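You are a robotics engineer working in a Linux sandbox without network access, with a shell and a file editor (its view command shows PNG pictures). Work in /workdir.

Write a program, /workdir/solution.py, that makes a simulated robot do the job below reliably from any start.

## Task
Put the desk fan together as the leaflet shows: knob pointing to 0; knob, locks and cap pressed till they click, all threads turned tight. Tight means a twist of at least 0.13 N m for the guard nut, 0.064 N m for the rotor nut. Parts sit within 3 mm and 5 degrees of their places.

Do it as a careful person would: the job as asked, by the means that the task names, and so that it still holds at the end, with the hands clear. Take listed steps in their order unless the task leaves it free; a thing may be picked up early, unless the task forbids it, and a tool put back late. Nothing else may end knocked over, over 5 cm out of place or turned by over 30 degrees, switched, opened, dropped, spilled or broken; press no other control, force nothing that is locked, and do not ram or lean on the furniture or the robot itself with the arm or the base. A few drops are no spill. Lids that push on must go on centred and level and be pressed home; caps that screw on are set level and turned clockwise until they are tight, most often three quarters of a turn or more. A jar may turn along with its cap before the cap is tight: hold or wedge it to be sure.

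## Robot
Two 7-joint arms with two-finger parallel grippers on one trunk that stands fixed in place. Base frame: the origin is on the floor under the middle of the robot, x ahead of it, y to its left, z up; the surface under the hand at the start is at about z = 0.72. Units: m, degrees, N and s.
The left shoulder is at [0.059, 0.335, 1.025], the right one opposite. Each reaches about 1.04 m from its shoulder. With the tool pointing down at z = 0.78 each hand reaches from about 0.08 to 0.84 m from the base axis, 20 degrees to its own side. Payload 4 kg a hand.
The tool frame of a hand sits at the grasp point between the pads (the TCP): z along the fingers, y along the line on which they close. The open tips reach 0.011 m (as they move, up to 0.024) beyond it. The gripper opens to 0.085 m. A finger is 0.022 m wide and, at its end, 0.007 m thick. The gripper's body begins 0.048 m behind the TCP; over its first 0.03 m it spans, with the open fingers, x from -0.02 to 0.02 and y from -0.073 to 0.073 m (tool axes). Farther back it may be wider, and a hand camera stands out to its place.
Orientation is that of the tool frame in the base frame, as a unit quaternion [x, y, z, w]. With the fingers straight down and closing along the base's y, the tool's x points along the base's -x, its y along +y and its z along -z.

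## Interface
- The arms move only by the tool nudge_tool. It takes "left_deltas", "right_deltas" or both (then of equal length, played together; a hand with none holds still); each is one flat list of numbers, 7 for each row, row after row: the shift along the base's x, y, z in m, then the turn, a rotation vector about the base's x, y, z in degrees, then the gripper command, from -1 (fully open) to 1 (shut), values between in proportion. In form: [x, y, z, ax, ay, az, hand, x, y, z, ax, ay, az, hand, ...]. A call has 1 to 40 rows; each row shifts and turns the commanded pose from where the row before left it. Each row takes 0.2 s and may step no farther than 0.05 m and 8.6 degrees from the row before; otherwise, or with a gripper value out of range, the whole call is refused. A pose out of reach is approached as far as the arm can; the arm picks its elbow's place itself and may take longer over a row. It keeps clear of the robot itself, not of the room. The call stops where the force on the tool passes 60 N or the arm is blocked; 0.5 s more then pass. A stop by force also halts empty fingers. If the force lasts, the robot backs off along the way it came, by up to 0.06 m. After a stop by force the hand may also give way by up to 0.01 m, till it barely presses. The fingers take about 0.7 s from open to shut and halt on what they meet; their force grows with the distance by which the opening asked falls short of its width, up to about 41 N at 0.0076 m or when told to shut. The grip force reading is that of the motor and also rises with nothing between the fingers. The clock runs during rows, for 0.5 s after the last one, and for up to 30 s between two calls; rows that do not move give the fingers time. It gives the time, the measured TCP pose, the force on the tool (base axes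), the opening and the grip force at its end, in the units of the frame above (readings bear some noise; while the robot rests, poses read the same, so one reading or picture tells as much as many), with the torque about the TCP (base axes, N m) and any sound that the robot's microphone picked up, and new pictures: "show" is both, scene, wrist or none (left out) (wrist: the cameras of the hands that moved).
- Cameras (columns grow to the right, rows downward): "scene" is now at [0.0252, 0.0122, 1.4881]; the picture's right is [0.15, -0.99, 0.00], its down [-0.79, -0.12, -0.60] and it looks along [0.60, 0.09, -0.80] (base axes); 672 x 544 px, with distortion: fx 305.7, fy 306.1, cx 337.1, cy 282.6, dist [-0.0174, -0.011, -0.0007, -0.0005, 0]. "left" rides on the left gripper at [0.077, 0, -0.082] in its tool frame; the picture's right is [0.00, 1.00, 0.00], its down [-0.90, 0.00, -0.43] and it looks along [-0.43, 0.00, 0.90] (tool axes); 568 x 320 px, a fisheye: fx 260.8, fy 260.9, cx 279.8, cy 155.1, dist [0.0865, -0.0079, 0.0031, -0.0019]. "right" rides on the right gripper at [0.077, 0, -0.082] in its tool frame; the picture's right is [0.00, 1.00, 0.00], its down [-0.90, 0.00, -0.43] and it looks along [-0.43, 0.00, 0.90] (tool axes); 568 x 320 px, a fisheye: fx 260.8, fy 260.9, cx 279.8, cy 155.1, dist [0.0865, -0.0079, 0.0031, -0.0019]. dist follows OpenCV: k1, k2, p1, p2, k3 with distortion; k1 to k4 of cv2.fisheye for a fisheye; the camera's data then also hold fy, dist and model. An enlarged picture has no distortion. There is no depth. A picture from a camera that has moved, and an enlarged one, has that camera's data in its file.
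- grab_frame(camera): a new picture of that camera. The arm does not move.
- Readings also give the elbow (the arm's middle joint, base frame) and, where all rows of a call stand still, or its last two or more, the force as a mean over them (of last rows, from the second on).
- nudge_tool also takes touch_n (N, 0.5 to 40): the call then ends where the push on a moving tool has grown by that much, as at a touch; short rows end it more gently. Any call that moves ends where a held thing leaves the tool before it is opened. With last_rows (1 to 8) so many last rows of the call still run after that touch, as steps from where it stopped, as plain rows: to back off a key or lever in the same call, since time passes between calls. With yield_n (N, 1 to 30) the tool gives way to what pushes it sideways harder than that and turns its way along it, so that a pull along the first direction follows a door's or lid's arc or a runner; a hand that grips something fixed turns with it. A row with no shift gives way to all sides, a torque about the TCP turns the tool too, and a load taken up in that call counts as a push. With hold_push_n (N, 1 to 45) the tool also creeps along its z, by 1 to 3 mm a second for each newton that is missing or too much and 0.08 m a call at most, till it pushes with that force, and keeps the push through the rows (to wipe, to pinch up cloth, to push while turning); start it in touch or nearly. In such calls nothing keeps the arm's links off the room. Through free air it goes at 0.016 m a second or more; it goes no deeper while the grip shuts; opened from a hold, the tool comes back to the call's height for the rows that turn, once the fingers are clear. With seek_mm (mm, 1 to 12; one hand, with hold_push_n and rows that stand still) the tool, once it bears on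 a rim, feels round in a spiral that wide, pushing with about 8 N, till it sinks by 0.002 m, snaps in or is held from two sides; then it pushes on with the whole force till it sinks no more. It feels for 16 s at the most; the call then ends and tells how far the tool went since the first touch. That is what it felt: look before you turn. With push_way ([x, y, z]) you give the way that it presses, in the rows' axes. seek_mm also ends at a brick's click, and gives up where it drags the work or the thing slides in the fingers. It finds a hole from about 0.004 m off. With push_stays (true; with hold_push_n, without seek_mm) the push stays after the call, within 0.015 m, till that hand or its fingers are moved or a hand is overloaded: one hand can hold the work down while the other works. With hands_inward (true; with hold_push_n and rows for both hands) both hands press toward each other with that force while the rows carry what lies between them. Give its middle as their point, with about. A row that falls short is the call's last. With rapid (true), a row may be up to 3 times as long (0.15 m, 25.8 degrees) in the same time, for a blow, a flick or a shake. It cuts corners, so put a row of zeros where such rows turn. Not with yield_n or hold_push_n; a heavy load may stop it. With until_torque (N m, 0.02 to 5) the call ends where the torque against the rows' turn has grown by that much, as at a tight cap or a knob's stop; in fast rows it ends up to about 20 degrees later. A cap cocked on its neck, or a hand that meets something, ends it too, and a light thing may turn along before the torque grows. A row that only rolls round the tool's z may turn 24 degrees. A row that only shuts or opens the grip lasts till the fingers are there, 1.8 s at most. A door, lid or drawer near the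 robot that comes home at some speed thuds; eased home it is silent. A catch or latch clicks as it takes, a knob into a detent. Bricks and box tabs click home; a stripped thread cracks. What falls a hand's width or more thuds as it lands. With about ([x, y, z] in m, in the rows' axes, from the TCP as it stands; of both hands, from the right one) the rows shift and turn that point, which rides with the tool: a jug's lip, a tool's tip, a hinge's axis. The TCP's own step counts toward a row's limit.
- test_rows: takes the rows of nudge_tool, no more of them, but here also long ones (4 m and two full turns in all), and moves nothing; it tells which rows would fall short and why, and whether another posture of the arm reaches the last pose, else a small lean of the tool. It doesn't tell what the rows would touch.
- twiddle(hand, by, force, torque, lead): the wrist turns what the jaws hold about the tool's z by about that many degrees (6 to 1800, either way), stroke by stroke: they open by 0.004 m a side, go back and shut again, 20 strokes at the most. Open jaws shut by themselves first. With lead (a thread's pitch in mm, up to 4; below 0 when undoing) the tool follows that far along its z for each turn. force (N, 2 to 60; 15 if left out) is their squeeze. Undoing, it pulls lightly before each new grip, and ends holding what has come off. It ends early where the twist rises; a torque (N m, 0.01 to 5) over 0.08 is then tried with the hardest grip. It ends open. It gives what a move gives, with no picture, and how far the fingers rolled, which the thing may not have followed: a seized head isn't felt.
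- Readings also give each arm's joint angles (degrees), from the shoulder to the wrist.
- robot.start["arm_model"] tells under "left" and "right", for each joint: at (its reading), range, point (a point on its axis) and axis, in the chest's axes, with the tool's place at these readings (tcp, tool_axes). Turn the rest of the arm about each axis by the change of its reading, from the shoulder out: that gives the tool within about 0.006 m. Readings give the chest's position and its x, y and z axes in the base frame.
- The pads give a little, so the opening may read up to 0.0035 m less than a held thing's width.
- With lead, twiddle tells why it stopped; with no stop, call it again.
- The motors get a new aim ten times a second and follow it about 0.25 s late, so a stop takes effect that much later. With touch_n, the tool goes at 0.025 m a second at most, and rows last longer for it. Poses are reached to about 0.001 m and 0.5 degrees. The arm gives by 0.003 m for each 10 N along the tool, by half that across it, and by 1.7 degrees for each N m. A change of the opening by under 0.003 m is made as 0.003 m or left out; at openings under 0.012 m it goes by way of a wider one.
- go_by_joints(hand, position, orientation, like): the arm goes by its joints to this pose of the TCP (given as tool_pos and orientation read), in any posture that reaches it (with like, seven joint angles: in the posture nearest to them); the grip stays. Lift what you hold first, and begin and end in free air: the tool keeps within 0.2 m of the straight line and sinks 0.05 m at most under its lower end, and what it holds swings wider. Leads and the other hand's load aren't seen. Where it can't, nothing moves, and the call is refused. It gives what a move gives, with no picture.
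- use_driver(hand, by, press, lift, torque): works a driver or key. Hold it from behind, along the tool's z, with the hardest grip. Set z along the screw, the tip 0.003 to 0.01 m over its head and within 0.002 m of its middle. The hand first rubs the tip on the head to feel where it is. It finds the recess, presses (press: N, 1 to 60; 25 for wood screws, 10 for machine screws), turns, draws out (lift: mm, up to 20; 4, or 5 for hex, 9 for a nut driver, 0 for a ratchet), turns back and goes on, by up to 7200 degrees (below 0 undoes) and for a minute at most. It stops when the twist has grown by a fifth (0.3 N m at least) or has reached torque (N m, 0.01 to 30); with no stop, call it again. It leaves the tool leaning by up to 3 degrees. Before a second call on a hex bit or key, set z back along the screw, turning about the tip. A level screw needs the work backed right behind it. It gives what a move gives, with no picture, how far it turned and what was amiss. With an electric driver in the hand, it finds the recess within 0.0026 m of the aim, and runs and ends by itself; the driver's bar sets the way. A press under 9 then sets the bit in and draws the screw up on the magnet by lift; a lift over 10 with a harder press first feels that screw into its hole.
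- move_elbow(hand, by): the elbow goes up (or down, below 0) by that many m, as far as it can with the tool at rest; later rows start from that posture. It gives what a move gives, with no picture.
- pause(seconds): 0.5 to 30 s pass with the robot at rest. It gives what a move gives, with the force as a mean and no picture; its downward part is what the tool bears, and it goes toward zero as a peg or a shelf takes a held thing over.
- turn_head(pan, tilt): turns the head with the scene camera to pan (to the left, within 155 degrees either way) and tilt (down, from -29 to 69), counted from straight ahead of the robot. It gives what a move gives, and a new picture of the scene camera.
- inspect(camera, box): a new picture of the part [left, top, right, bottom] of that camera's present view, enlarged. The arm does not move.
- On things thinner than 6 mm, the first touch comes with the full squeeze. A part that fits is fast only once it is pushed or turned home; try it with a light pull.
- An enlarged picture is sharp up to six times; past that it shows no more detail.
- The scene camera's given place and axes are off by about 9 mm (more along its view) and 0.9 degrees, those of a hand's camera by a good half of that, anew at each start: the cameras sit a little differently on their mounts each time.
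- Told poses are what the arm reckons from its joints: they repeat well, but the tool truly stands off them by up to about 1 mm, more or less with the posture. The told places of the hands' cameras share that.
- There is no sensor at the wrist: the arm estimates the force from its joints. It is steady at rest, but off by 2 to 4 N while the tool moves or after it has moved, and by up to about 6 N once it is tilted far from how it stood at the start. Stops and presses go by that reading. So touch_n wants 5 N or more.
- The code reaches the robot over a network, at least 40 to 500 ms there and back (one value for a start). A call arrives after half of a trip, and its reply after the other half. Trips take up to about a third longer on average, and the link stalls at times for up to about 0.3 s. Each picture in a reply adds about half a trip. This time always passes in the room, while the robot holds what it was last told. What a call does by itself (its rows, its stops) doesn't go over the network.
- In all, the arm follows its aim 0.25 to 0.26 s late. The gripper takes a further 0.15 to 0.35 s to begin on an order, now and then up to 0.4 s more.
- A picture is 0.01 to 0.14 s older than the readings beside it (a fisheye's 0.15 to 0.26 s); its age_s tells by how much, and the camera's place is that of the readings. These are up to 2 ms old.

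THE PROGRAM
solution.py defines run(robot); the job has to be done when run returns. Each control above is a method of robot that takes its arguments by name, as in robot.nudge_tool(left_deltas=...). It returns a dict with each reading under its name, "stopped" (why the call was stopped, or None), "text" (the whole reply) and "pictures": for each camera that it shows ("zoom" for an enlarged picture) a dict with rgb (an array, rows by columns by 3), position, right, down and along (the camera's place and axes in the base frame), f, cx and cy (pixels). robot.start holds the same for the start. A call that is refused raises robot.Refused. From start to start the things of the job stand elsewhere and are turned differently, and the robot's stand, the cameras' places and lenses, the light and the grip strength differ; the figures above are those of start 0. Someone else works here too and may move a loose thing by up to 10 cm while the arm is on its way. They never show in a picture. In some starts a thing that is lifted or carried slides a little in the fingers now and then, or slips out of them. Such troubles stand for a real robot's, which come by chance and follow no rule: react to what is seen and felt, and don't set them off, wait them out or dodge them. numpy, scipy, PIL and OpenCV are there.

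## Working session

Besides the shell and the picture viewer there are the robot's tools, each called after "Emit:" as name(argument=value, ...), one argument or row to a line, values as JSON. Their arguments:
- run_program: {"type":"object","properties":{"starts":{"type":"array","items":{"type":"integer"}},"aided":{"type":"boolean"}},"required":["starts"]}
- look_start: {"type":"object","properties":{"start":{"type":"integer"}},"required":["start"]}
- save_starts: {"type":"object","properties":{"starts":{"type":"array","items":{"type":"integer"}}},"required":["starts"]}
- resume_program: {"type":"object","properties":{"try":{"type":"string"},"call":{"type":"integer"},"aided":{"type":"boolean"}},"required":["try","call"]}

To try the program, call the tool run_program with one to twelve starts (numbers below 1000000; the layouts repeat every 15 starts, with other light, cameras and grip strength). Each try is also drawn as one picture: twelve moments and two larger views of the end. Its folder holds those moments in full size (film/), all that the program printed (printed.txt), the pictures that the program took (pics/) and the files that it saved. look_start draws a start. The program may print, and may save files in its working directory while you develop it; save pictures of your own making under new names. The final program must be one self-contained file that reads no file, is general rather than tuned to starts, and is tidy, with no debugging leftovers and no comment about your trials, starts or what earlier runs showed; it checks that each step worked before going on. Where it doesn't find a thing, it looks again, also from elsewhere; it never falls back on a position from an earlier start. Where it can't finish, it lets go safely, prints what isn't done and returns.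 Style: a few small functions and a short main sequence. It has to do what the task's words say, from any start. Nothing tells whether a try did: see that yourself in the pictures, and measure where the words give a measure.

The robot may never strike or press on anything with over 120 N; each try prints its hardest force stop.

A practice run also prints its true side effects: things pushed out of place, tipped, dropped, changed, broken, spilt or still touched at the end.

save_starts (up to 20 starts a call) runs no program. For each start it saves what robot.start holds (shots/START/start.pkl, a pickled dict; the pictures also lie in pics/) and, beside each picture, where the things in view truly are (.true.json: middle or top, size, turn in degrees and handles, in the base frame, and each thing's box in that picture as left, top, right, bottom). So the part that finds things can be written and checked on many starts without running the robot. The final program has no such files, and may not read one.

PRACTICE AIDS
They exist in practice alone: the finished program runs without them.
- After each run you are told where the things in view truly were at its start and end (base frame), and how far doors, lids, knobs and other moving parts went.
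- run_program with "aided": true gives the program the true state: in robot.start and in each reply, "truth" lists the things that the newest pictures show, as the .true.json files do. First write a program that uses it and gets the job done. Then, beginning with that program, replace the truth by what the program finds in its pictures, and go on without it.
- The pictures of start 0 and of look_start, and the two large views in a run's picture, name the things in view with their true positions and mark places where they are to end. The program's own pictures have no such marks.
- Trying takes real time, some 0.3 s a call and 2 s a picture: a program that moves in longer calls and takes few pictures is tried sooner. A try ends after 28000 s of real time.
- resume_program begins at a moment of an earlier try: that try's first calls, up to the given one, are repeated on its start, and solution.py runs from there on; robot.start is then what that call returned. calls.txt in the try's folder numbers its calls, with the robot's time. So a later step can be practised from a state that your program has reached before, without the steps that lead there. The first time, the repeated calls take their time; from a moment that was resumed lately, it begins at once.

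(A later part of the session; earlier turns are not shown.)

```bash
cd /workdir/dev; cat p2b_search.py p3_arm.py p4_calib.py p5_bench.py
```

```text
def paints(view):
    """Maps of how blue, yellow, red, pale or bright each pixel is, from 0 to 1."""
    red, green, blue = cv2.split(view.light)
    blueness, yellowness, redness = ((a - b) / (a + b)
                                     for a, b in ((blue, red), (green, blue), (red, green)))
    maps = {"blue": np.clip((blueness - 0.07) / 0.07, 0, 1),
            "yellow": np.clip((yellowness - 0.09) / 0.07, 0, 1)}
    least = max(np.median(redness), 0) + 0.03
    maps["red"] = np.clip((redness - least) / 0.04, 0, 1) * (1 - maps["yellow"])
    maps["pale"] = np.clip((green - 90) / 40, 0, 1) * (
        1 - np.max([maps["blue"], maps["yellow"], maps["red"]], axis=0))
    span = int(np.clip(0.04 * view.focal / (view.camera[2, 3] - TABLE), 20, 150))
    blobs = cv2.morphologyEx(np.log(cv2.medianBlur(view.rgb[..., 2].copy(), 9) + np.float32(25)),
                             cv2.MORPH_TOPHAT, np.ones((span, span)))
    maps["bright"] = np.clip(blobs / 0.08, 0.6, 1) * maps["pale"]
    return maps


def coloured(view, shape, find):
    """A find, with its score lessened as far as the colours there are not those of the shape."""
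    where, score = find
    for paint, marks in shape.marks:
        points = moved(where, marks)
        shown = view.shows(points)
        if shape.part is shape:
            shown &= ~hidden(marks, moved(inv(where), view.camera[:3, 3]), shape.drums)
        if shown.any():
            score *= sample(view.paints[paint], view.project(points[shown])[None]).mean()
    return Fit(where, score)


def weakest(view, shape, where):
    """How well the faintest stretch of a shape's outline shows in a picture."""
    points, _, offsets, strengths = edge_candidates(view, shape, where, 2 * MM)
    votes = (strengths * (abs(offsets) < 1.5 * MM)).max(1)
    ways = unit(view.project(points) - view.project(moved(where, shape.middle)))
    return min(votes[ways @ way > 0.92].sum() / max((ways @ way > 0.92).sum(), 1) for way in spokes(16))


def search(view, shape, middle, reach, count=5, doubt=1, stances=None):
    """The likeliest poses of a shape that stands within reach of a point, fitted, best first."""
    step = np.clip(shape.radius / 20, 1.2 * MM, 6 * MM)
    size = 2 * int(reach / step) + 1
    corners = np.float32([(0, 0), (1, 0), (1, 1), (0, 1)]) * (size - 1)
    shift = lambda cells: np.c_[(np.array(cells) - size // 2) * step, np.zeros(len(cells))]
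    blot = np.ones((int(step * view.focal / np.linalg.norm(middle - view.camera[:3, 3])) + 1,) * 2)
    slopes = [cv2.Sobel(np.log(view.light), -1, *order, scale=1 / 8) for order in ((1, 0), (0, 1))]

    @cache
    def response(tone, sector):
        x, y = np.cos(sector * np.pi / 8), np.sin(sector * np.pi / 8)
        across, along = x * slopes[0] + y * slopes[1], x * slopes[1] - y * slopes[0]
        power = np.maximum(across @ np.float32(tone), 0) ** 2 if any(tone) else (across ** 2).sum(2)
        return cv2.dilate(power / (power + 4 * (along ** 2).sum(2) + 0.02 ** 2), blot)

    def swept(image, point):
        warp = cv2.getPerspectiveTransform(corners, np.float32(view.project(point + shift(corners))))
        return cv2.warpPerspective(image, warp, (size, size), flags=cv2.WARP_INVERSE_MAP)

    poses = [pose(middle) @ stance for stance in stances or shape.stances]
    best, which = np.zeros((size, size)), np.zeros((size, size), int)
    for index, where in enumerate(poses):
        points, along, tones = (part[::len(part) // 60 + 1]
                                for part in visible_edges(view, shape, where, anywhere=True))
        sectors = np.round(bearing(across_edges(view, points, along)[1].T) / 22.5) % 16
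        score = sum(swept(response(tuple(tone), sector), point)
                    for point, tone, sector in zip(points, tones, sectors)) / len(points)
        for paint, marks in shape.marks:
            score *= sum(swept(view.paints[paint], mark) for mark in moved(where, marks)) / len(marks)
        which[score > best], best = index, np.maximum(best, score)
    peaks = best * (best == cv2.dilate(best, np.ones((9, 9))))
    finds = []
    for row, column in zip(*np.unravel_index(np.argsort(-peaks, axis=None)[:count], peaks.shape)):
        if peaks[row, column] > 0.4 * peaks.max():
            guess = pose(shift([(column, row)])[0]) @ poses[which[row, column]]
            find = fit([view], shape, guess, (step / MM, step / MM, doubt, 0, 0, 4), starts=40)
            finds.append(coloured(view, shape, find))
    return ranked(finds)


# ---------------------------------------------------------------- the arms

OPEN = 0.085
HIGH = TABLE + 0.25


def tool_pose(at, heading, lean=0.0):
    """Fingers down, the camera's side towards a heading, the fingers leaning towards that side."""
    out = pose(at)
    out[:3, :3] = Rotation.from_euler("ZXY", [heading, 180, lean], degrees=True).as_matrix()
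    return out


def heading_of(tool):
    return bearing(tool[:, 1]) + 90


def lean_of(tool):
    return np.degrees(np.arctan2(tool[2, 0], -tool[2, 2]))


def tip_reach(width):
    """How far the fingertips stand beyond the grasp point at an opening."""
    return np.sqrt(0.05715 ** 2 - (width / 2 - 0.0053) ** 2) - 0.0324


def hand_boxes(width):
    """The lower and upper corners of boxes round the fingers, the body and the camera."""
    gap, tip = width / 2 / MM, tip_reach(width) / MM
    finger = np.array([[(-11, gap, tip - 18), (11, gap + 8, tip)],
                       [(-13, gap, tip - 42), (13, gap + 17, tip - 18)],
                       [(-20, gap - 5, -78), (20, gap + 32, tip - 42)]])
    other = finger.copy()
    other[:, :, 1] = -finger[:, ::-1, 1]
    rest = [[(-20, -40, -78), (20, 40, -48)], [(-53, -45, -310), (45, 45, -78)],
            [(40, -48, -125), (105, 48, -75)]]
    return np.concatenate([finger, other, rest]) * MM


def hand_corners(tool, width):
    return moved(tool, np.array([list(product(*box.T)) for box in hand_boxes(width)]))


def behind_hand(tool, width, points, eye):
    """Which points the fingers or the gripper's body hide from an eye."""
    eye, points = moved(inv(tool), eye), moved(inv(tool), points)
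    ends = (hand_boxes(width)[:7, :, None] - eye) / (points - eye + 1e-12)
    enter, leave = ends.min(1).max(-1), ends.max(1).min(-1)
    return ((enter < leave) & (enter < 1) & (leave > 0)).any(0)


Load = namedtuple("Load", "shape hold width")


class Arm:
    """One arm with its gripper and camera."""

    def __init__(self, robot, side):
        self.robot, self.side, self.sign = robot, side, 1 if side == "left" else -1
        self.shoulder = np.array([0.059, 0.335 * self.sign, 1.025])
        self.clicks, self.load, self.origin, self.spill = 0, None, None, None
        self.note(robot.start)
        self.lens = robot.start["pictures"][side]
        self.eye = inv(self.tool) @ camera_pose(self.lens)
        self.mount, self.opening = np.zeros(6), OPEN

    def note(self, reply):
        read = lambda name: reply[f"{self.side}_{name}"]
        self.reply, self.width, self.force = reply, read("grip_width"), np.array(read("force"))
        self.tool = pose(read("tool_pos"))
        self.tool[:3, :3] = Rotation.from_quat(read("orientation")).as_matrix()
        self.clicks += any("snap" in line for line in reply["text"].splitlines() if "heard" in line)
        if self.load and (self.width < self.load.width - 0.004 or "left the tool" in reply["text"]):
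            self.load, self.spill = None, self.tool @ inv(self.load.hold)
            raise Trouble("the part slipped out of the fingers")
        return reply

    def roll(self, tool):
        """How far a pose is turned from facing away from the shoulder."""
        return wrap(heading_of(tool) - bearing(tool[:3, 3] - self.shoulder))

    def strain(self, tool):
        """0 for an easy pose, 1 near the end of the arm's reach or of a joint's range."""
        wrist = moved(tool, (0, 0, -0.31)) - self.shoulder
        stretch = np.linalg.norm(wrist)
        bend = np.degrees(np.arccos(wrist @ tool[:3, 2] / stretch)) - np.interp(
            stretch, (0.3, 0.5, 0.68, 0.735), (86, 56, 26, 0))
        return max(0, (stretch - 0.66) / 0.06, (0.38 - stretch) / 0.08, (bend - 85) / 22,
                   (abs(self.roll(tool)) - 60) / 90)

    def play(self, rows, **options):
        command = 1 - 2 * np.clip(self.opening, 0, OPEN) / OPEN
        for first in range(0, len(rows), 40):
            flat = [float(value) for row in rows[first:first + 40] for value in (*row, command)]
            if self.note(self.robot.nudge_tool(**{f"{self.side}_deltas": flat}, **options))["stopped"]:
                break
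        return self.reply["stopped"]

    def path(self, start, goal, step):
        """Poses along the straight way between two, turning the way that the wrist allows."""
        shift = goal[:3, 3] - start[:3, 3]
        turn = self.roll(goal) - self.roll(start) + wrap(
            bearing(goal[:3, 3] - self.shoulder) - bearing(start[:3, 3] - self.shoulder))
        swing = Rotation.from_matrix((inv(start) @ pose(yaw=-turn) @ goal)[:3, :3]).as_rotvec()
        angle = abs(turn) + np.degrees(np.linalg.norm(swing))
        count = int(max(np.linalg.norm(shift) / step, angle / 8)) + 1
        return [pose(start[:3, 3] + share * shift, share * turn) @ pose(-start[:3, 3]) @ start
                @ twist([0, 0, 0, *share * swing]) for share in np.linspace(0, 1, count + 1)]

    def move(self, goal, step=0.035, **options):
        """Goes straight to a pose, by steps of that length. Tells why it stopped, if it did."""
        path = self.path(self.tool, goal, step)
        rows = [[*(b - a)[:3, 3], *Rotation.from_matrix((b @ inv(a))[:3, :3]).as_rotvec(degrees=True)]
                for a, b in zip(path, path[1:])]
        return self.play(rows + [[0] * 6], **options)

    def settle(self, goal, step=0.035):
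        """Goes to a pose through free air, and takes out what is left of the error."""
        self.move(goal, step)
        if np.linalg.norm((goal - self.tool)[:3, 3]) > 0.7 * MM:
            self.move(goal)

    def travel(self, goal, height=HIGH, step=0.035):
        """Rises, crosses over to a pose and comes down on it.

        A hand that leans far is only turned upright, at a place within easy reach.
        """
        ends = (self.tool, goal)
        up, over = ([raised(end, height - end[2, 3])] * bool(end[2, 3] < height - 0.005) for end in ends)
        hub = self.shoulder[:2] + 0.5 * unit(goal[:2, 3] - self.shoulder[:2])
        steep = any(abs(lean_of(end) - 10) > 35 for end in ends)
        turns = [tool_pose([*hub, max(height, HIGH)], heading_of(end), 10) for end in ends if steep]
        for way in up + turns + over + [goal]:
            if self.move(way, step):
                raise Trouble(f"the {self.side} arm was stopped on its way")

    def rise(self):
        self.move(raised(self.tool, max(HIGH - self.tool[2, 3], 0)), 0.02)

    def park(self):
        """Goes aside, and there puts the elbow back where it is of most use."""
        aside = tool_pose((0.38, 0.5 * self.sign, HIGH + 0.07), 30 * self.sign)
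        if apart(self.tool, aside) > 0.02:
            self.travel(aside)
            with suppress(self.robot.Refused):
                self.note(self.robot.go_by_joints(
                    hand=self.side, position=aside[:3, 3].tolist(), like=[-10, 10, -25, 100, 5, 70, 0],
                    orientation=Rotation.from_matrix(aside[:3, :3]).as_quat().tolist()))

    def grip(self, opening):
        self.opening = opening
        self.play([[0] * 6])

    def aimed(self, point, distance, heading, lean):
        """The pose in which the camera looks at a point from a distance."""
        tool = tool_pose((0, 0, 0), heading, lean)
        return pose(point - moved(tool @ self.eye, (0, 0, distance))) @ tool

    def watch(self, point, distance, leans=(25, 15, 5)):
        """Brings the camera to look at a point, the easiest way."""
        self.opening = OPEN
        goal = min((self.aimed(point, distance, bearing(point - self.shoulder), lean)
                    for lean in leans), key=self.strain)
        self.travel(raised(goal, max(HIGH - goal[2, 3], 0)))

    def unseen(self, tool, width, load, points):
        """Which points are hidden from the camera by the hand and its load, or out of its view."""
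        camera = tool @ self.eye
        local = moved(inv(camera), points)
        out = behind_hand(tool, width, points, camera[:3, 3])
        if load:
            part, drum = load.hold @ inv(tool), (load.shape.radius / MM, 0, load.shape.height / MM)
            out |= hidden(moved(part, points), moved(part, camera[:3, 3]), [drum])
        return out | (abs(local[:, 1]) > 0.62 * np.hypot(local[:, 0], local[:, 2]))

    def look(self, shape, where, held=False):
        return self.view(moved(where, shape.middle), shape.size + 0.015, held)

    def view(self, point, radius, held=False):
        """An enlarged picture of the surroundings of a point, or of the part that is held."""
        lens, local = self.lens, moved(inv(self.tool @ self.eye @ twist(self.mount)), point)
        angle = np.arctan2(np.linalg.norm(local[:2]), local[2])
        bent = angle * np.polyval([*lens["dist"][::-1], 1], angle ** 2)
        middle = lens["f"] * bent * unit(local[:2]) + (lens["cx"], lens["cy"])
        half = np.clip(lens["f"] * np.arctan(radius / np.linalg.norm(local)), 35, 190)
        return View(zoom(self.robot, self.side, middle, half, lens), self.mount,
                    partial(self.unseen, self.tool, self.width, None if held else self.load))


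def zoom(robot, camera, middle, half, lens):
    size = np.array(lens["rgb"].shape[1::-1])
    middle = np.clip(middle, (half, 10), size - (half, 10))
    reach = np.array([half, min(half / 2, middle[1], size[1] - middle[1])])
    frame = np.clip([middle - reach, middle + reach], 0, size)
    return robot.inspect(camera=camera, box=frame.ravel().tolist())["pictures"]["zoom"]


# ---------------------------------------------------------------- calibration

SPOT = pose((0.012, -0.11, 0.028))


def solve_mount(sightings, base):
    """The camera's mount and the base's pose that best explain where its digits were seen."""
    def misses(values):
        where = base @ SPOT @ twist([*values[6:8], 0, 0, 0, values[8]])
        errors = [inv(where) @ told @ twist(values[:6]) @ seen for told, seen in sightings]
        return np.r_[values[:6] / np.repeat([0.006, 0.01], 3),
                     np.ravel([[*error[:3, 3] / (0.4 * MM), yaw_of(error) / 0.15] for error in errors])]

    values = least_squares(misses, np.zeros(9), x_scale=MM).x
    return values[:6], base @ SPOT @ twist([*values[6:8], 0, 0, 0, values[8]]) @ inv(SPOT)


def calibrate(arm, base):
    """Finds how a hand's camera is mounted, from the digits on the base seen from many sides."""
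    sightings = []
    for roll, lean, distance, aside in (
            (0, 25, 0.34, 0), (-45, 25, 0.27, 0.09), (-80, 5, 0.27, -0.09), (-135, 0, 0.28, 0),
            (0, 5, 0.27, -0.1), (0, 30, 0.27, 0.1), (0, 20, 0.27, -0.1), (135, 0, 0.28, 0),
            (80, 5, 0.27, 0.09), (45, 25, 0.27, -0.09)):
        spot = (base @ SPOT)[:3, 3]
        goal = arm.aimed(spot, distance, bearing(spot - arm.shoulder) + roll, lean) @ pose((0, aside, 0))
        goal = raised(goal, max(TABLE + 0.19 - goal[2, 3], 0))
        eye = (inv(base) @ goal @ arm.eye)[:3, 3]
        if arm.strain(goal) > 1 or hidden(DIGITS.edges[:, :3], eye, BASE.drums).mean() > 0.3:
            continue
        arm.move(goal)
        view = arm.view(spot, 0.075 if sightings else 0.14)
        rough = (fit([view], BASE, base, (6, 6, 6, 0.5, 0.5, 1.5), base @ SPOT) if sightings
                 else search(view, BASE, base[:3, 3], 0.07, doubt=6, stances=[pose(yaw=yaw_of(base))])[0])
        seen = fit([view], DIGITS, rough.pose, (1, 1, 3, 0.5, 0.5, 1), rough.pose @ SPOT)
        if seen.score > 0.5:
            sightings.append((view.told, inv(view.camera) @ seen.pose @ SPOT))
            arm.mount, base = solve_mount(sightings, base)
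    if len(sightings) < 3:
        raise Trouble(f"the {arm.side} camera does not see the base")
    log('mount', arm.side, len(sightings), arm.mount * 1000, pstr(base), np.round([(inv(base @ SPOT) @ t @ twist(arm.mount) @ s)[:3, 3] * 1000 for t, s in sightings], 1).tolist())  #DBG
    return base


# ---------------------------------------------------------------- the bench

PARTS = (REAR_GUARD, FRONT_GUARD, ROTOR, GUARD_NUT, CAP, KNOB, ROTOR_NUT, LOCK, LOCK, LOCK, LOCK)
SURE = 0.5
REACH = 0.13
ALOFT = TABLE + 0.06
AREAS = [np.array([0.6, y, TABLE]) for y in (0.02, 0.36, -0.32)]


class Thing:
    def __init__(self, shape, where):
        self.shape, self.pose = shape, where


def gap_to_boxes(frame, boxes, points):
    local = moved(inv(frame), points)[:, None]
    return np.maximum(boxes[:, 0] - local, local - boxes[:, 1]).max(2).min(initial=1)


class Bench:
    """What is known of the table: the fan so far, the trays and the loose parts."""

    def __init__(self, robot):
        self.robot, self.arms = robot, [Arm(robot, "left"), Arm(robot, "right")]
        self.base, self.trays, self.loose, self.mounted = None, [], [], []
        self.scene_mount, self.doubts, self.misses = np.zeros(6), [], []

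    def take(self, arm):
        """Gives an arm the room: the other goes aside."""
        for other in self.arms:
            if other is not arm:
                other.park()
        return arm

    def nearest(self, point):
        return min(self.arms, key=lambda arm: np.linalg.norm(point - arm.shoulder))

    def scene_views(self, points=AREAS, radius=0.27):
        """Enlarged pictures of the head's camera, with both hands out of its way."""
        self.take(None)
        lens = self.robot.turn_head(pan=0, tilt=50)["pictures"]["scene"]
        whole = View(lens, self.scene_mount)
        return [View(zoom(self.robot, "scene", whole.project(point), radius * lens["f"]
                          / np.linalg.norm(point - lens["position"]), lens), self.scene_mount)
                for point in points]

    def floor(self, point):
        """The height of what lies under a point: the table, a tray, the base or a guard's wires."""
        tops = [(tray, (0.118, 0.193), 0.004) for tray in self.trays]
        tops.append((self.base @ pose(BASE.middle * (1, 1, 0)), (0.075, 0.11), 0.028))
        tops += [(self.base, 0.085, seat[2, 3] + shape.wires[-1][1] * MM)
                 for shape, seat in self.mounted if shape.wires and point[2] > ALOFT]
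        return TABLE + max(height * (abs(moved(inv(frame), point))[:2] < half).all()
                           for frame, half, height in tops)

    def parts(self, skip=None):
        """The shapes and poses of the parts that are known, mounted or loose."""
        return ([(shape, self.base @ seat) for shape, seat in self.mounted]
                + [(thing.shape, thing.pose) for thing in self.loose if thing is not skip])

    def missing(self):
        parts = list(PARTS)
        for shape, _ in self.parts():
            parts.remove(shape.part)
        return parts

    def obstacles(self, skip=None):
        things = [(TRAY, tray) for tray in self.trays] + [(BASE, self.base), (STAND, self.base)]
        return np.vstack([moved(where, shape.hull) for shape, where in things + self.parts(skip)])

    def back(self):
        """How far ahead the table is free: the leaflet stands behind the trays."""
        return max(moved(tray, TRAY.hull)[:, 0].max() for tray in self.trays) + 0.025

    def room(self, tool, width, points):
        """The hand's least distance from some points, the table and the leaflet."""
        boxes, corners = hand_boxes(width), hand_corners(tool, width)
        height = corners[..., 2] - TABLE
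        behind = (self.back() + 0.2 * height - corners[..., 0])[height < 0.28].min(initial=1)
        near = points[(np.linalg.norm(points - moved(tool, (0, 0, -0.1)), axis=1) < 0.23)
                      & (points[:, 2] > corners[..., 2].min() - 0.02)]
        return min(gap_to_boxes(tool, boxes, near), behind, height[6:].min() - 0.008)

    def headroom(self, tool, width, points):
        """The least room that the hand has on its way up from a pose."""
        return min(self.room(raised(tool, height), width, points)
                   for height in (0, 0.012, 0.03, 0.06, 0.09, 0.12))

    def sight(self, view, shape, point, reach, count=8):
        """Where a picture shows a part near a point that is not yet known, the surest first."""
        for other, where in [(STAND, self.base), *self.parts()]:
            if point[2] < ALOFT or apart(where, self.base) > 0.01:
                view.blank(moved(where, other.hull))
        finds, eye = [], view.camera[:3, 3]
        for find in search(view, shape, np.r_[point[:2], self.floor(point)], reach, count):
            middle, low = moved(find.pose, shape.middle), moved(find.pose, shape.hull)[:, 2].min()
            where = pose((middle - eye) * (self.floor(middle) - low) / (middle - eye)[2]) @ find.pose
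            if middle[0] < self.back():
                find = fit([view], shape, where, (1, 1, 0.7, 0, 0, 1), starts=20)
                finds.append(coloured(view, shape, find))
        return ranked(finds)

    def outside(self):
        """The shape that the fan now shows from above, and its pose on the base."""
        shape, frame = BASE, pose()
        for part, seat in self.mounted:
            if part in (REAR_GUARD, FRONT_GUARD):
                shape, frame = part, seat
            elif part in (LOCK, CAP):
                shape = shape.under(part, (inv(frame) @ seat)[:3, 3])
        return shape, frame

    def find_fan(self, arm):
        """Looks at the fan from above: it may have been pushed or turned."""
        shape, seat = self.outside()
        where = self.base @ seat
        self.take(arm).watch(moved(where, shape.middle), 0.3)
        view = arm.look(shape, where)
        seen = fit([view], shape, where, (3, 3, 0.5, 0, 0, 2))
        if seen.score < SURE:
            view = arm.view(where[:3, 3], 0.25)
            seen = search(view, shape, where[:3, 3], 0.12,
                          stances=[pose(yaw=yaw_of(where) + turn) for turn in range(-42, 43, 6)])[0]
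        seen = ranked(fit([view], shape, seen.pose @ pose(yaw=turn), (1, 1, 0.5, 0, 0, 2), starts=12)
                      for turn in range(-44, 45, 4))[0]
        log('fan', shape.name, pstr(seen.pose), round(seen.score, 2))  #DBG
        if seen.score > SURE:
            self.base = on_table(seen.pose @ inv(seat))

    def overview(self, point):
        """A picture of what lies round a point. Forgets the parts that are no longer there."""
        arm = self.take(self.nearest(point))
        arm.watch(point, 0.37)
        view = arm.view(point, 0.25)
        for index, tray in enumerate(self.trays):
            if apart(tray, pose(point)) < 0.15:
                seen = fit([view], TRAY, tray, (9, 9, 0.3, 0, 0, 1))
                self.trays[index] = seen.pose if seen.score > 0.4 else tray
        for thing in list(self.loose):
            if abs(thing.pose[:2, 3] - point[:2]).max() < REACH - 0.02:
                seen = fit([view], thing.shape, thing.pose, (2, 2, 0.5, 0, 0, 2), starts=40)
                thing.pose = seen.pose
                if coloured(view, thing.shape, seen).score < 0.4:
                    log('forgot', thing.shape.name, pstr(thing.pose), round(seen.score, 2))  #DBG
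                    self.loose.remove(thing)
        return view

    def find_base(self):
        """Finds the base and calibrates all cameras on it. Gives the places of both guards."""
        views = self.scene_views()

        def best(shape):
            return max(((find, view) for view, area in zip(views, AREAS)
                        for find in search(view, shape, area, 0.26, doubt=10)),
                       key=lambda pair: pair[0].score)

        found, view = best(BASE)
        self.base = on_table(found.pose)
        for arm in self.arms:
            self.base = calibrate(self.take(arm), self.base)
        self.scene_mount[:3] = (self.base - found.pose)[:3, 3] @ view.told[:3, :3]
        for view in views:
            view.camera = view.told @ twist(self.scene_mount)
        return [on_table(best(guard)[0].pose)[:3, 3] for guard in (FRONT_GUARD, REAR_GUARD)]

    def survey(self):
        """Finds the base, the trays, each with a guard at one end, and the parts."""
        guards, looks, self.trays = self.find_base(), [], []
        stances = [pose(yaw=yaw) @ at(0, 75, 0) for yaw in range(0, 360, 2)]
        for guard, view in zip(guards, self.scene_views(guards, 0.4)):
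            tray = on_table(search(view, TRAY, guard, 0.04, 8, 3, stances)[0].pose)
            log('tray', guard, pstr(tray))  #DBG
            self.trays.append(tray)
            ends = moved(tray, [(0, -0.1, 0), (0, 0.1, 0)])
            views = [self.overview(end) for end in ends]
            self.trays[-1] = fit(views, TRAY, self.trays[-1], (5, 5, 0.3, 0, 0, 1)).pose
            looks += zip(views, ends)
        for shape in PARTS:
            finds = [find for view, end in looks for find in self.sight(view, shape, end, REACH, 4)]
            where, score = max(finds, key=lambda find: find.score, default=(None, 0))
            log('overview', shape.name, np.round(where[:3, 3] * 1000).tolist(), round(float(score), 2), sorted([round(float(f.score), 2) for f in finds if apart(f.pose, where) > 0.02])[-2:])  #DBG
            if score > SURE:
                self.loose.append(Thing(shape, where))
        log('trays', *map(pstr, self.trays), 'scene', self.scene_mount * 1000, 'missing', [s.name for s in self.missing()])  #DBG
```

```bash
cd /workdir/dev; cat p6_handle.py p7_main.py
```

```text
# ---------------------------------------------------------------- picking a part up

Grip = namedtuple("Grip", "width tips headings leans shifts side", defaults=[(0, 5, -5), 0])
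LEANS = (20, 10, 0, 30)
GRIPS = {
    KNOB: Grip(28, 3, range(10, 360, 20), LEANS, (0,)),
    REAR_GUARD: Grip(6.3, 33, range(0, 360, 90), (0, 10, 20), (0,), 94.5),
    GUARD_NUT: Grip(47, 3, range(0, 360, 15), (0, 10, -10, 20, 30, -20)),
    ROTOR: Grip(42, 13, range(60, 360, 90), LEANS, (0,)),
    ROTOR_NUT: Grip(28, 4, range(0, 360, 45), (0, 10, -10, 20, 30, -20)),
    FRONT_GUARD: Grip(52, 31, range(0, 360, 15), (10, 0, 20, 30), (0,)),
    LOCK: Grip(16, 4, range(0, 360, 10), (*LEANS, 40), (0, 4, -4, 7, -7)),
    CAP: Grip(42, 2.5, range(0, 360, 15), LEANS)}
Plan = namedtuple("Plan", "cost thing arm hold width opening step seat", defaults=[None] * 7)


def holds(grip):
    """The ways to grip a part, as poses of the tool in the part's frame, each with a cost."""
    for heading, lean, shift, side in product(grip.headings, grip.leans, grip.shifts,
                                              {grip.side, -grip.side}):
        height = grip.tips + 11 * abs(np.sin(np.radians(lean)))
        tips = pose(yaw=heading) @ tool_pose(np.array([shift, side, height]) * MM, 0, lean)
        if height - shift * np.tan(np.radians(lean)) < grip.tips + 6:
            yield (tips @ pose((0, 0, -tip_reach(grip.width * MM))),
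                   0.15 * grip.leans.index(lean) + 0.1 * abs(shift))


def effort(arm, tool):
    strain = max(arm.strain(tool), arm.strain(raised(tool, 0.05)))
    return 2 * strain ** 2 + 20 * max(strain - 0.9, 0) + (arm.roll(tool) / 150) ** 2


def crowding(bench, tool, opening, points):
    return (max(0.004 - bench.headroom(tool, opening, points), 0) / 0.002) ** 2


def jinx(bench, tool):
    """The cost of a grip that is like those that have failed."""
    return sum(2 * (apart(tool, miss) < 0.03 and abs(tool[:3, 1] @ miss[:3, 1]) > 0.94)
               for miss in bench.misses)


def plan(bench, thing, step):
    """The arm, the grip and the turn on its seat with which a part moves most easily."""
    grip, points, seats = GRIPS[thing.shape], bench.obstacles(thing), step.seats()
    starts = sorted(((cost + effort(arm, thing.pose @ hold), arm, hold)
                     for arm in bench.arms for hold, cost in holds(grip)), key=lambda start: start[0])
    best = Plan(np.inf)
    for cost, arm, hold in starts:
        if cost > best.cost:
            break
        tight = partial(crowding, bench, thing.pose @ hold, points=points)
        extra, opening = min((tight(opening) + extra, opening) for extra, gap in ((0, 14), (0.4, 8))
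                             for opening in [(grip.width + gap) * MM])
        extra += tight(grip.width * MM) + jinx(bench, thing.pose @ hold)
        for seat, total in seats:
            tool = bench.base @ seat @ hold
            total += cost + extra + effort(arm, tool)
            if total < best.cost:
                total += crowding(bench, tool, (grip.width + 6) * MM, points)
                if total < best.cost:
                    best = Plan(total, thing, arm, hold, grip.width * MM, opening, step, seat)
    PLANS[id(best.hold), id(thing), id(step)] = (f'plan {thing.shape.name} cost {best.cost:.2f} {best.arm.side} open {best.opening*1000:.0f} lean {180-tilt_of(best.hold):.0f} roll {best.arm.roll(thing.pose @ best.hold):.0f} {best.arm.roll(bench.base @ best.seat @ best.hold):.0f} strain {best.arm.strain(thing.pose @ best.hold):.2f} {best.arm.strain(bench.base @ best.seat @ best.hold):.2f} room {bench.room(thing.pose @ best.hold, best.opening, points)*1000:.1f} {bench.room(bench.base @ best.seat @ best.hold, (grip.width + 6) * MM, points)*1000:.1f} seat yaw {yaw_of(best.seat):.0f}')  #DBG
    return best


def choose(bench, steps):
    """Shares like parts out among like steps. Gives the plan for the easiest of these pairs."""
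    things = [thing for thing in bench.loose if thing.shape is steps[0].shape]
    plans = [[plan(bench, thing, step) for thing in things] for step in steps]
    pairs = zip(*linear_sum_assignment([[way.cost ** 2 for way in row] for row in plans]))
    return min((plans[row][column] for row, column in pairs), key=lambda way: way.cost)


def confirm(views, shape, guess, spread):
    """A part's pose from close by, or Trouble where the pictures do not show it there."""
    seen = refit(views, shape, guess, spread, np.multiply(spread, 2.5))
    if seen.score < 0.4:
        raise Trouble(f"the {shape.name} is not where it was")
    return seen.pose


def check_hold(arm):
    """Measures the part in the hand: it may turn or slide between the fingers."""
    shape, part = arm.load.shape, arm.tool @ inv(arm.load.hold)
    grasp = pose(moved(arm.tool, (0, 0, 0.015)), heading_of(arm.tool))
    free = (1, 1, 1, 1 if shape in GRIPS and shape is not REAR_GUARD else 5, 1, 1)
    near, far = np.multiply([(0.7, 0.7, 0.5, 0.5, 1, 3), (4, 1, 4, 0.7, 5, 8)], free)
    seen = refit([arm.look(shape, part, held=True)], shape, part, near, far, grasp)
    if seen.score < 0.45:
        raise Trouble(f"the {shape.name} does not sit well in the fingers")
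    arm.load = arm.load._replace(hold=inv(seen.pose) @ arm.tool)


def viewpoint(bench, arm, tool, shape, where):
    """A free pose near another, and turned alike, from which the camera sees a shape well."""
    points, marks = bench.obstacles(), moved(where, shape.edges[::3, :3])

    def cost(goal):
        ray = unit((goal @ arm.eye)[:3, 3] - moved(where, shape.middle))
        hid = arm.unseen(goal, arm.width, arm.load, marks).mean()
        return (np.linalg.norm(goal - tool) + 0.3 * hid + 2 * max(hid - 0.5, 0)
                + 0.12 * np.linalg.norm(ray[:2]) + 0.05 * arm.strain(goal) ** 2)

    goals = [pose(moved(pose(yaw=heading_of(tool)), shift) * MM) @ tool for shift in product(
        (0, -20, -40, -70, -100, -140), (0, -40, 40, -90, 90), (0, 30, 70))]
    for goal in sorted(goals, key=cost):
        if all(bench.headroom(way, arm.opening + arm.width * bool(arm.load), points) > 0.008
               for way in arm.path(tool, goal, 0.02)[1:]) and arm.strain(goal) < 1:
            return goal
    return tool


def pick(bench, way):
    """Looks at a part from above and between the fingers, grips it and lifts it."""
    log(PLANS.get((id(way.hold), id(way.thing), id(way.step)), f'plan turn {way.thing.shape.name} {way.cost:.1f} {way.arm.side} lean {lean_of(way.thing.pose @ way.hold):.0f} roll {way.arm.roll(way.thing.pose @ way.hold):.0f} width {way.width * 1000:.0f}'), 'at', pstr(way.thing.pose))  #DBG
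    arm, thing, shape = bench.take(way.arm), way.thing, way.thing.shape
    tilt = [0.5 * (shape.radius > 0.03)] * 2
    axis = thing.pose[:3, 2] if shape in GRIPS else UP
    over = lambda height: pose(axis * height) @ thing.pose @ way.hold
    arm.opening, bench.doubts = way.opening, [thing.pose]
    arm.travel(viewpoint(bench, arm, over(0.07), shape, thing.pose))
    first = arm.look(shape, thing.pose)
    thing.pose = confirm([first], shape, thing.pose, (3, 3, 1, *tilt, 4))
    goal = over(0)
    arm.move(over(0.07))
    if arm.move(over(0.02), 5 * MM, touch_n=8) or arm.move(goal, 3 * MM, touch_n=7):
        bench.misses.append(goal)
        raise Trouble(f"something is in the way to the {shape.name}")
    second = arm.look(shape, thing.pose)
    for views in ([second], [first, second]):
        thing.pose = confirm(views, shape, thing.pose, (1, 1, 2, *tilt, 1))
    hold = inv(thing.pose) @ arm.tool
    arm.grip(0)
    if not -max(3.5 * MM, way.width / 9) < arm.width - way.width < 1.2 * MM:
        bench.misses.append(goal)
        raise Trouble(f"the fingers missed the {shape.name}")
    bench.loose.remove(thing)
    arm.origin = arm.tool
    arm.load = Load(shape, hold, arm.width)
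    arm.move(raised(arm.tool, 0.03), 0.01)
    check_hold(arm)
    overhang = shape.radius + 0.125 - apart(thing.pose, bench.base)
    if overhang > 0 and len(bench.mounted) > 1 and thing.pose[2, 3] < ALOFT:
        arm.move(pose([*overhang * unit((thing.pose - bench.base)[:2, 3]), 0]) @ arm.tool, 0.01)


# ---------------------------------------------------------------- setting it down

@dataclass(eq=False)
class Step:
    """A part, its seat on the fan, and the shape and pose of a landmark there.

    The heights over the seat, in mm, are those at which the part is clear of the fan, at which it
    has to find its way on, and under which it is on.
    """
    shape: Shape
    seat: np.ndarray
    clear: float
    gate: float
    rest: float
    landmark: tuple = None

    def seats(self):
        """The poses in which the part may be set down, each with a cost."""
        if self.shape is KNOB:
            return [(self.seat @ pose(yaw=yaw), 0.6 * (yaw != 0) + abs(yaw) / 100)
                    for yaw in range(-120, 121, 20)]
        every = 90 if self.shape.period == 90 else 15
        return [(self.seat @ pose(yaw=yaw), 0) for yaw in range(0, 360, every)]


def sight_seat(bench, arm, step, seat):
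    """Carries a part to where the camera sees past it to its seat. Gives the seat's pose."""
    landmark, frame = step.landmark or bench.outside()
    mark, target = bench.base @ frame, bench.base @ seat
    above = raised(target, (step.clear + 10) * MM) @ arm.load.hold
    goal = viewpoint(bench, arm, above, landmark, mark)
    hanging = arm.tool[2, 3] - moved(arm.tool @ inv(arm.load.hold), step.shape.hull)[:, 2].min()
    height = bench.obstacles()[:, 2].max() + 0.02 + max(hanging, arm.load.hold[2, 3])
    arm.travel(goal, max(height, goal[2, 3]), 0.02)
    check_hold(arm)
    seen = fit([arm.look(landmark, mark)], landmark, mark, (2, 2, 0.7, 0, 0, 0.7),
               pose(moved(mark, landmark.middle)))
    if seen.score < 0.4:
        raise Trouble("the fan is not where it was")
    return seen.pose @ inv(mark) @ target


def lower(arm, step, target):
    """Lowers a part on its seat. Where it lands too high, it tries beside that place."""
    arm.move(raised(target, (step.clear + 10) * MM) @ arm.load.hold, 0.015)
    for shift in ((0, 0), (0, 0), (1.2, 0), (-1.2, 0), (0, 1.2), (0, -1.2)):
        aim = pose(moved(pose(yaw=heading_of(arm.tool)), (*shift, 0)) * MM) @ target
        for height in (step.gate + 5, step.gate + 2, -2):
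            touched = arm.move(raised(aim, height * MM) @ arm.load.hold, 2 * MM, touch_n=6)
            if height != step.gate + 2:
                check_hold(arm)
            if touched:
                break
        height = (arm.tool @ inv(arm.load.hold) - target)[2, 3] / MM
        log(f'landed {step.shape.name} {shift} {height:.1f} off {((arm.tool @ inv(arm.load.hold) - aim)[:2, 3] / MM).round(1)}')  #DBG
        if height < step.rest:
            return
        arm.move(raised(arm.tool, 5 * MM))
    raise Trouble(f"the {step.shape.name} does not go on")


def release(bench, arm):
    """Lets go of a part, and notes it as lying there."""
    thing = Thing(arm.load.shape, arm.tool @ inv(arm.load.hold))
    arm.load = None
    bench.loose.append(thing)
    bench.doubts = [thing.pose]
    arm.grip(arm.width + 7 * MM)
    return thing


def set_down(bench, arm, tool):
    """Lowers the hand to a pose in which its load stands on something, and lets go."""
    arm.travel(raised(tool, 0.02), step=0.02)
    arm.move(raised(tool, -0.002), 2 * MM, touch_n=6)
    if (arm.tool - tool)[2, 3] > 0.018:
        raise Trouble(f"the {arm.load.shape.name} does not get down")
    release(bench, arm)


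def press(bench, shape, where):
    """Presses a part down with the shut fingertips, harder and harder, till it clicks.

    The hand gives way to the side meanwhile, so that it does not tip the fan.
    """
    top, points = moved(where, (0, 0, shape.height)), bench.obstacles()

    def cost(way):
        arm, tool = way
        return (effort(arm, tool) + (180 - tilt_of(tool)) / 40 + (apart(arm.tool, tool) > 0.1) / 2
                + crowding(bench, raised(tool, 0.005), 0, points))

    arm, tool = min(((arm, tool_pose(top, bearing(top - arm.shoulder) + roll, lean)
                      @ pose((0.01 * (lean > 0), 0, -tip_reach(0))))
                     for arm in bench.arms for roll in (0, -40, 40) for lean in LEANS), key=cost)
    bench.take(arm).travel(raised(tool, 0.02), HIGH)
    arm.grip(0)
    arm.settle(raised(tool, 0.01))
    free, clicks, sunk = arm.force, arm.clicks, np.zeros(3)
    arm.move(raised(tool, -0.004), 2 * MM, touch_n=6)
    log(f'touch {shape.name} {(arm.tool - tool)[2, 3] / MM:.1f} lean {180 - tilt_of(tool):.0f}')  #DBG
    for _ in range(24):
        push = arm.force - free
        if arm.clicks > clicks or push[2] > 51 or apart(arm.tool, tool) > 6 * MM:
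            break
        step = np.r_[0.4 * push[:2], -3 if push[2] < 40 else -2] * MM
        arm.play([[*step, 0, 0, 0], [0] * 6])
        sunk += step
    log(f'pressed {shape.name} {((arm.tool - tool)[:3, 3] / MM).round(1)} {push.round(0)} N clicks {arm.clicks - clicks}')  #DBG
    arm.play([[*-sunk / 6, 0, 0, 0]] * 6 + [[*UP * 0.008, 0, 0, 0]] * 4)
    if arm.clicks == clicks:
        raise Trouble(f"the {shape.name} does not click")
    return arm


THREADS = {GUARD_NUT: (1.5, 0.35), ROTOR_NUT: (1.0, 0.23)}


def tighten(bench, shape, where, target):
    """Spins a nut down its thread till the twist rises, then turns it well past the twist asked.

    For that last turn the hand presses the fan down, so that it does not turn along.
    """
    grip, (pitch, torque) = GRIPS[shape], THREADS[shape]
    reach = (grip.tips + 1) * MM + tip_reach(grip.width * MM)
    arm = bench.nearest(target[:3, 3])
    if apart(arm.tool, target) > 0.03 or tilt_of(arm.tool) < 177:
        tool = tool_pose(where[:3, 3] + UP * reach, bearing(target[:3, 3] - arm.shoulder))
        bench.take(arm).travel(raised(tool, 0.025))
        arm.grip((grip.width + 12) * MM)
        where = confirm([arm.look(shape, where)], shape, where, (0.7, 0.7, 4, 1, 1, 15))
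        arm.move(tool_pose(where[:3, 3] + UP * reach, heading_of(tool)), 3 * MM, touch_n=7)
    arm.settle(tool_pose([*target[:2, 3], where[2, 3] + reach], heading_of(arm.tool)))
    for _ in range(6):
        if arm.note(bench.robot.twiddle(hand=arm.side, by=1440, torque=0.1, lead=pitch))["stopped"]:
            break
    arm.grip(0)
    tight = arm.play([[0, 0, 0, 0, 0, -1]] * 20, hold_push_n=16, until_torque=torque)
    arm.grip((grip.width + 10) * MM)
    seen = confirm([arm.look(shape, target)], shape, target, (0.7, 0.7, 3, 1, 1, 15))
    log('tightened', pstr(inv(target) @ seen))  #DBG
    if (seen - target)[2, 3] > 2 * MM or "torque" not in (tight or ""):
        raise Trouble(f"the {shape.name} does not get tight")
    return arm


# ---------------------------------------------------------------- the job

STEPS = [
    Step(KNOB, at(*STEM, 28.5), 9.5, 9.5, 5.5, (DIGITS, pose())),
    Step(REAR_GUARD, at(0, 0, 100), 56, 4.4, 6, (MOTOR, pose())),
    Step(GUARD_NUT, at(0, 0, 104.6), 52, 10.5, 9.8, (SHAFT, pose())),
    Step(ROTOR, at(0, 0, 122.2), 34, 25, 3, (SHAFT, pose())),
    Step(ROTOR_NUT, at(0, 0, 148.3), 8, 8, 6.8, (ROTOR, at(0, 0, 122.2))),
    Step(FRONT_GUARD, at(0, 0, 144), 14, 14, 4),
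    *[Step(LOCK, at(*corner, 149.2), 9, 9, 5, (PIN, at(*corner, 149.2, 90 * turn)))
      for turn, corner in enumerate(CORNERS)],
    Step(CAP, at(0, 0, 186), 7, 7, 4)]


def sits_right(way, error):
    """Whether a part that lies off its seat by some error is ready to be fastened."""
    shape = way.step.shape
    height, tilt = (2.2, 1.3) if shape.radius > 0.1 else (way.step.rest + 2, 6)
    pointer = wrap(yaw_of(way.seat @ error)) if shape is KNOB else 0
    return error[2, 3] < height * MM and tilt_of(error) < tilt and abs(pointer) < 2.5


def put_on(bench, steps):
    """Brings a part to its seat. Gives the plan that it followed and the pose where it lies."""
    stand_up(bench, steps[0].shape)
    way = choose(bench, steps)
    pick(bench, way)
    target = sight_seat(bench, way.arm, way.step, way.seat)
    lower(way.arm, way.step, target)
    thing = release(bench, way.arm)
    view = way.arm.look(thing.shape, thing.pose)
    thing.pose = confirm([view], thing.shape, thing.pose, (1, 1, 2, 2, 2, 3))
    log('released', thing.shape.name, pstr(inv(target) @ thing.pose))  #DBG
    tr(bench, way.arm, thing.shape, thing.pose)  #DBG
    if not sits_right(way, inv(target) @ thing.pose):
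        raise Trouble(f"the {thing.shape.name} does not sit right")
    bench.loose.remove(thing)
    bench.doubts = []
    return way, thing.pose, target


def fasten(bench, way, where, target):
    shape, arm = way.step.shape, way.arm
    if shape in THREADS:
        arm = tighten(bench, shape, where, target)
    elif shape in (KNOB, LOCK, CAP):
        arm = press(bench, shape, where)
    bench.mounted.append((shape, way.seat))
    bench.find_fan(arm)
    tr(bench, arm, shape, where)  #DBG


def let_go(bench):
    """Lays a part that is still held back where it came from, and lifts the hands clear."""
    for arm in bench.arms:
        if arm.load:
            with suppress(Trouble):
                arm.rise()
                set_down(bench, arm, arm.origin)
        if arm.tool[2, 3] < HIGH - 0.01:
            arm.load = None
            arm.grip(max(arm.opening, arm.width + 8 * MM))
        arm.rise()


def look_again(bench):
    """After a mishap: forgets the part in question unless it shows on the fan; finds the fan."""
    for thing in list(bench.loose):
        if any(apart(thing.pose, where) < 0.012 for where in bench.doubts):
            if thing.pose[2, 3] > TABLE + 0.02:
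                bench.overview(thing.pose[:3, 3])
            else:
                bench.loose.remove(thing)
    for arm in bench.arms:
        if arm.spill is not None:
            bench.doubts, arm.spill = [arm.spill, *bench.doubts], None
    if bench.trays:
        bench.find_fan(bench.nearest(bench.base[:3, 3]))


def insist(bench, action, *details, tries=10):
    """Repeats an action till it works, and after each failure looks at how things stand."""
    for attempt in range(tries):
        try:
            if attempt:
                let_go(bench)
                look_again(bench)
            return action(bench, *details)
        except (Trouble, bench.robot.Refused) as trouble:
            print(f"Trying again: {trouble}.") if "purpose" not in str(trouble) else 0  #DBG
            #DBG3 print(f"Trying again: {trouble}.")
            log('TROUBLE', trouble, bench.robot.n)  #DBG
    raise Lost("it failed too often")


def run(robot):
    robot = Spy(robot); SPY.append(robot)  #DBG
    if robot.start.get('t', 0) == 0:  #DBG
      bench, steps = Bench(robot), list(STEPS)  #DBG2
    if robot.start.get('t', 0) > 0: bench = resume(robot.r); steps = [s for s in STEPS if not any(s.shape is a and abs(s.seat - b)[:3, 3].max() < 3e-3 for a, b in bench.mounted)]  #DBG
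    try:
        if bench.base is None:  #DBG
          insist(bench, Bench.survey, tries=2)  #DBG2
          save_state(bench, 'survey')  #DBG
        while steps:
            way, *poses = insist(bench, put_on, [s for s in steps if s.shape is steps[0].shape])
            insist(bench, fasten, way, *poses, tries=3)
            steps.remove(way.step)
            save_state(bench, f's{10 - len(steps)}')  #DBG
        print("The fan is put together.")
    except Lost as reason:
        print(f"Giving up: {reason}. Not done:", ", ".join(step.shape.name for step in steps))
    with suppress(Trouble):
        let_go(bench)
        bench.take(None)
```

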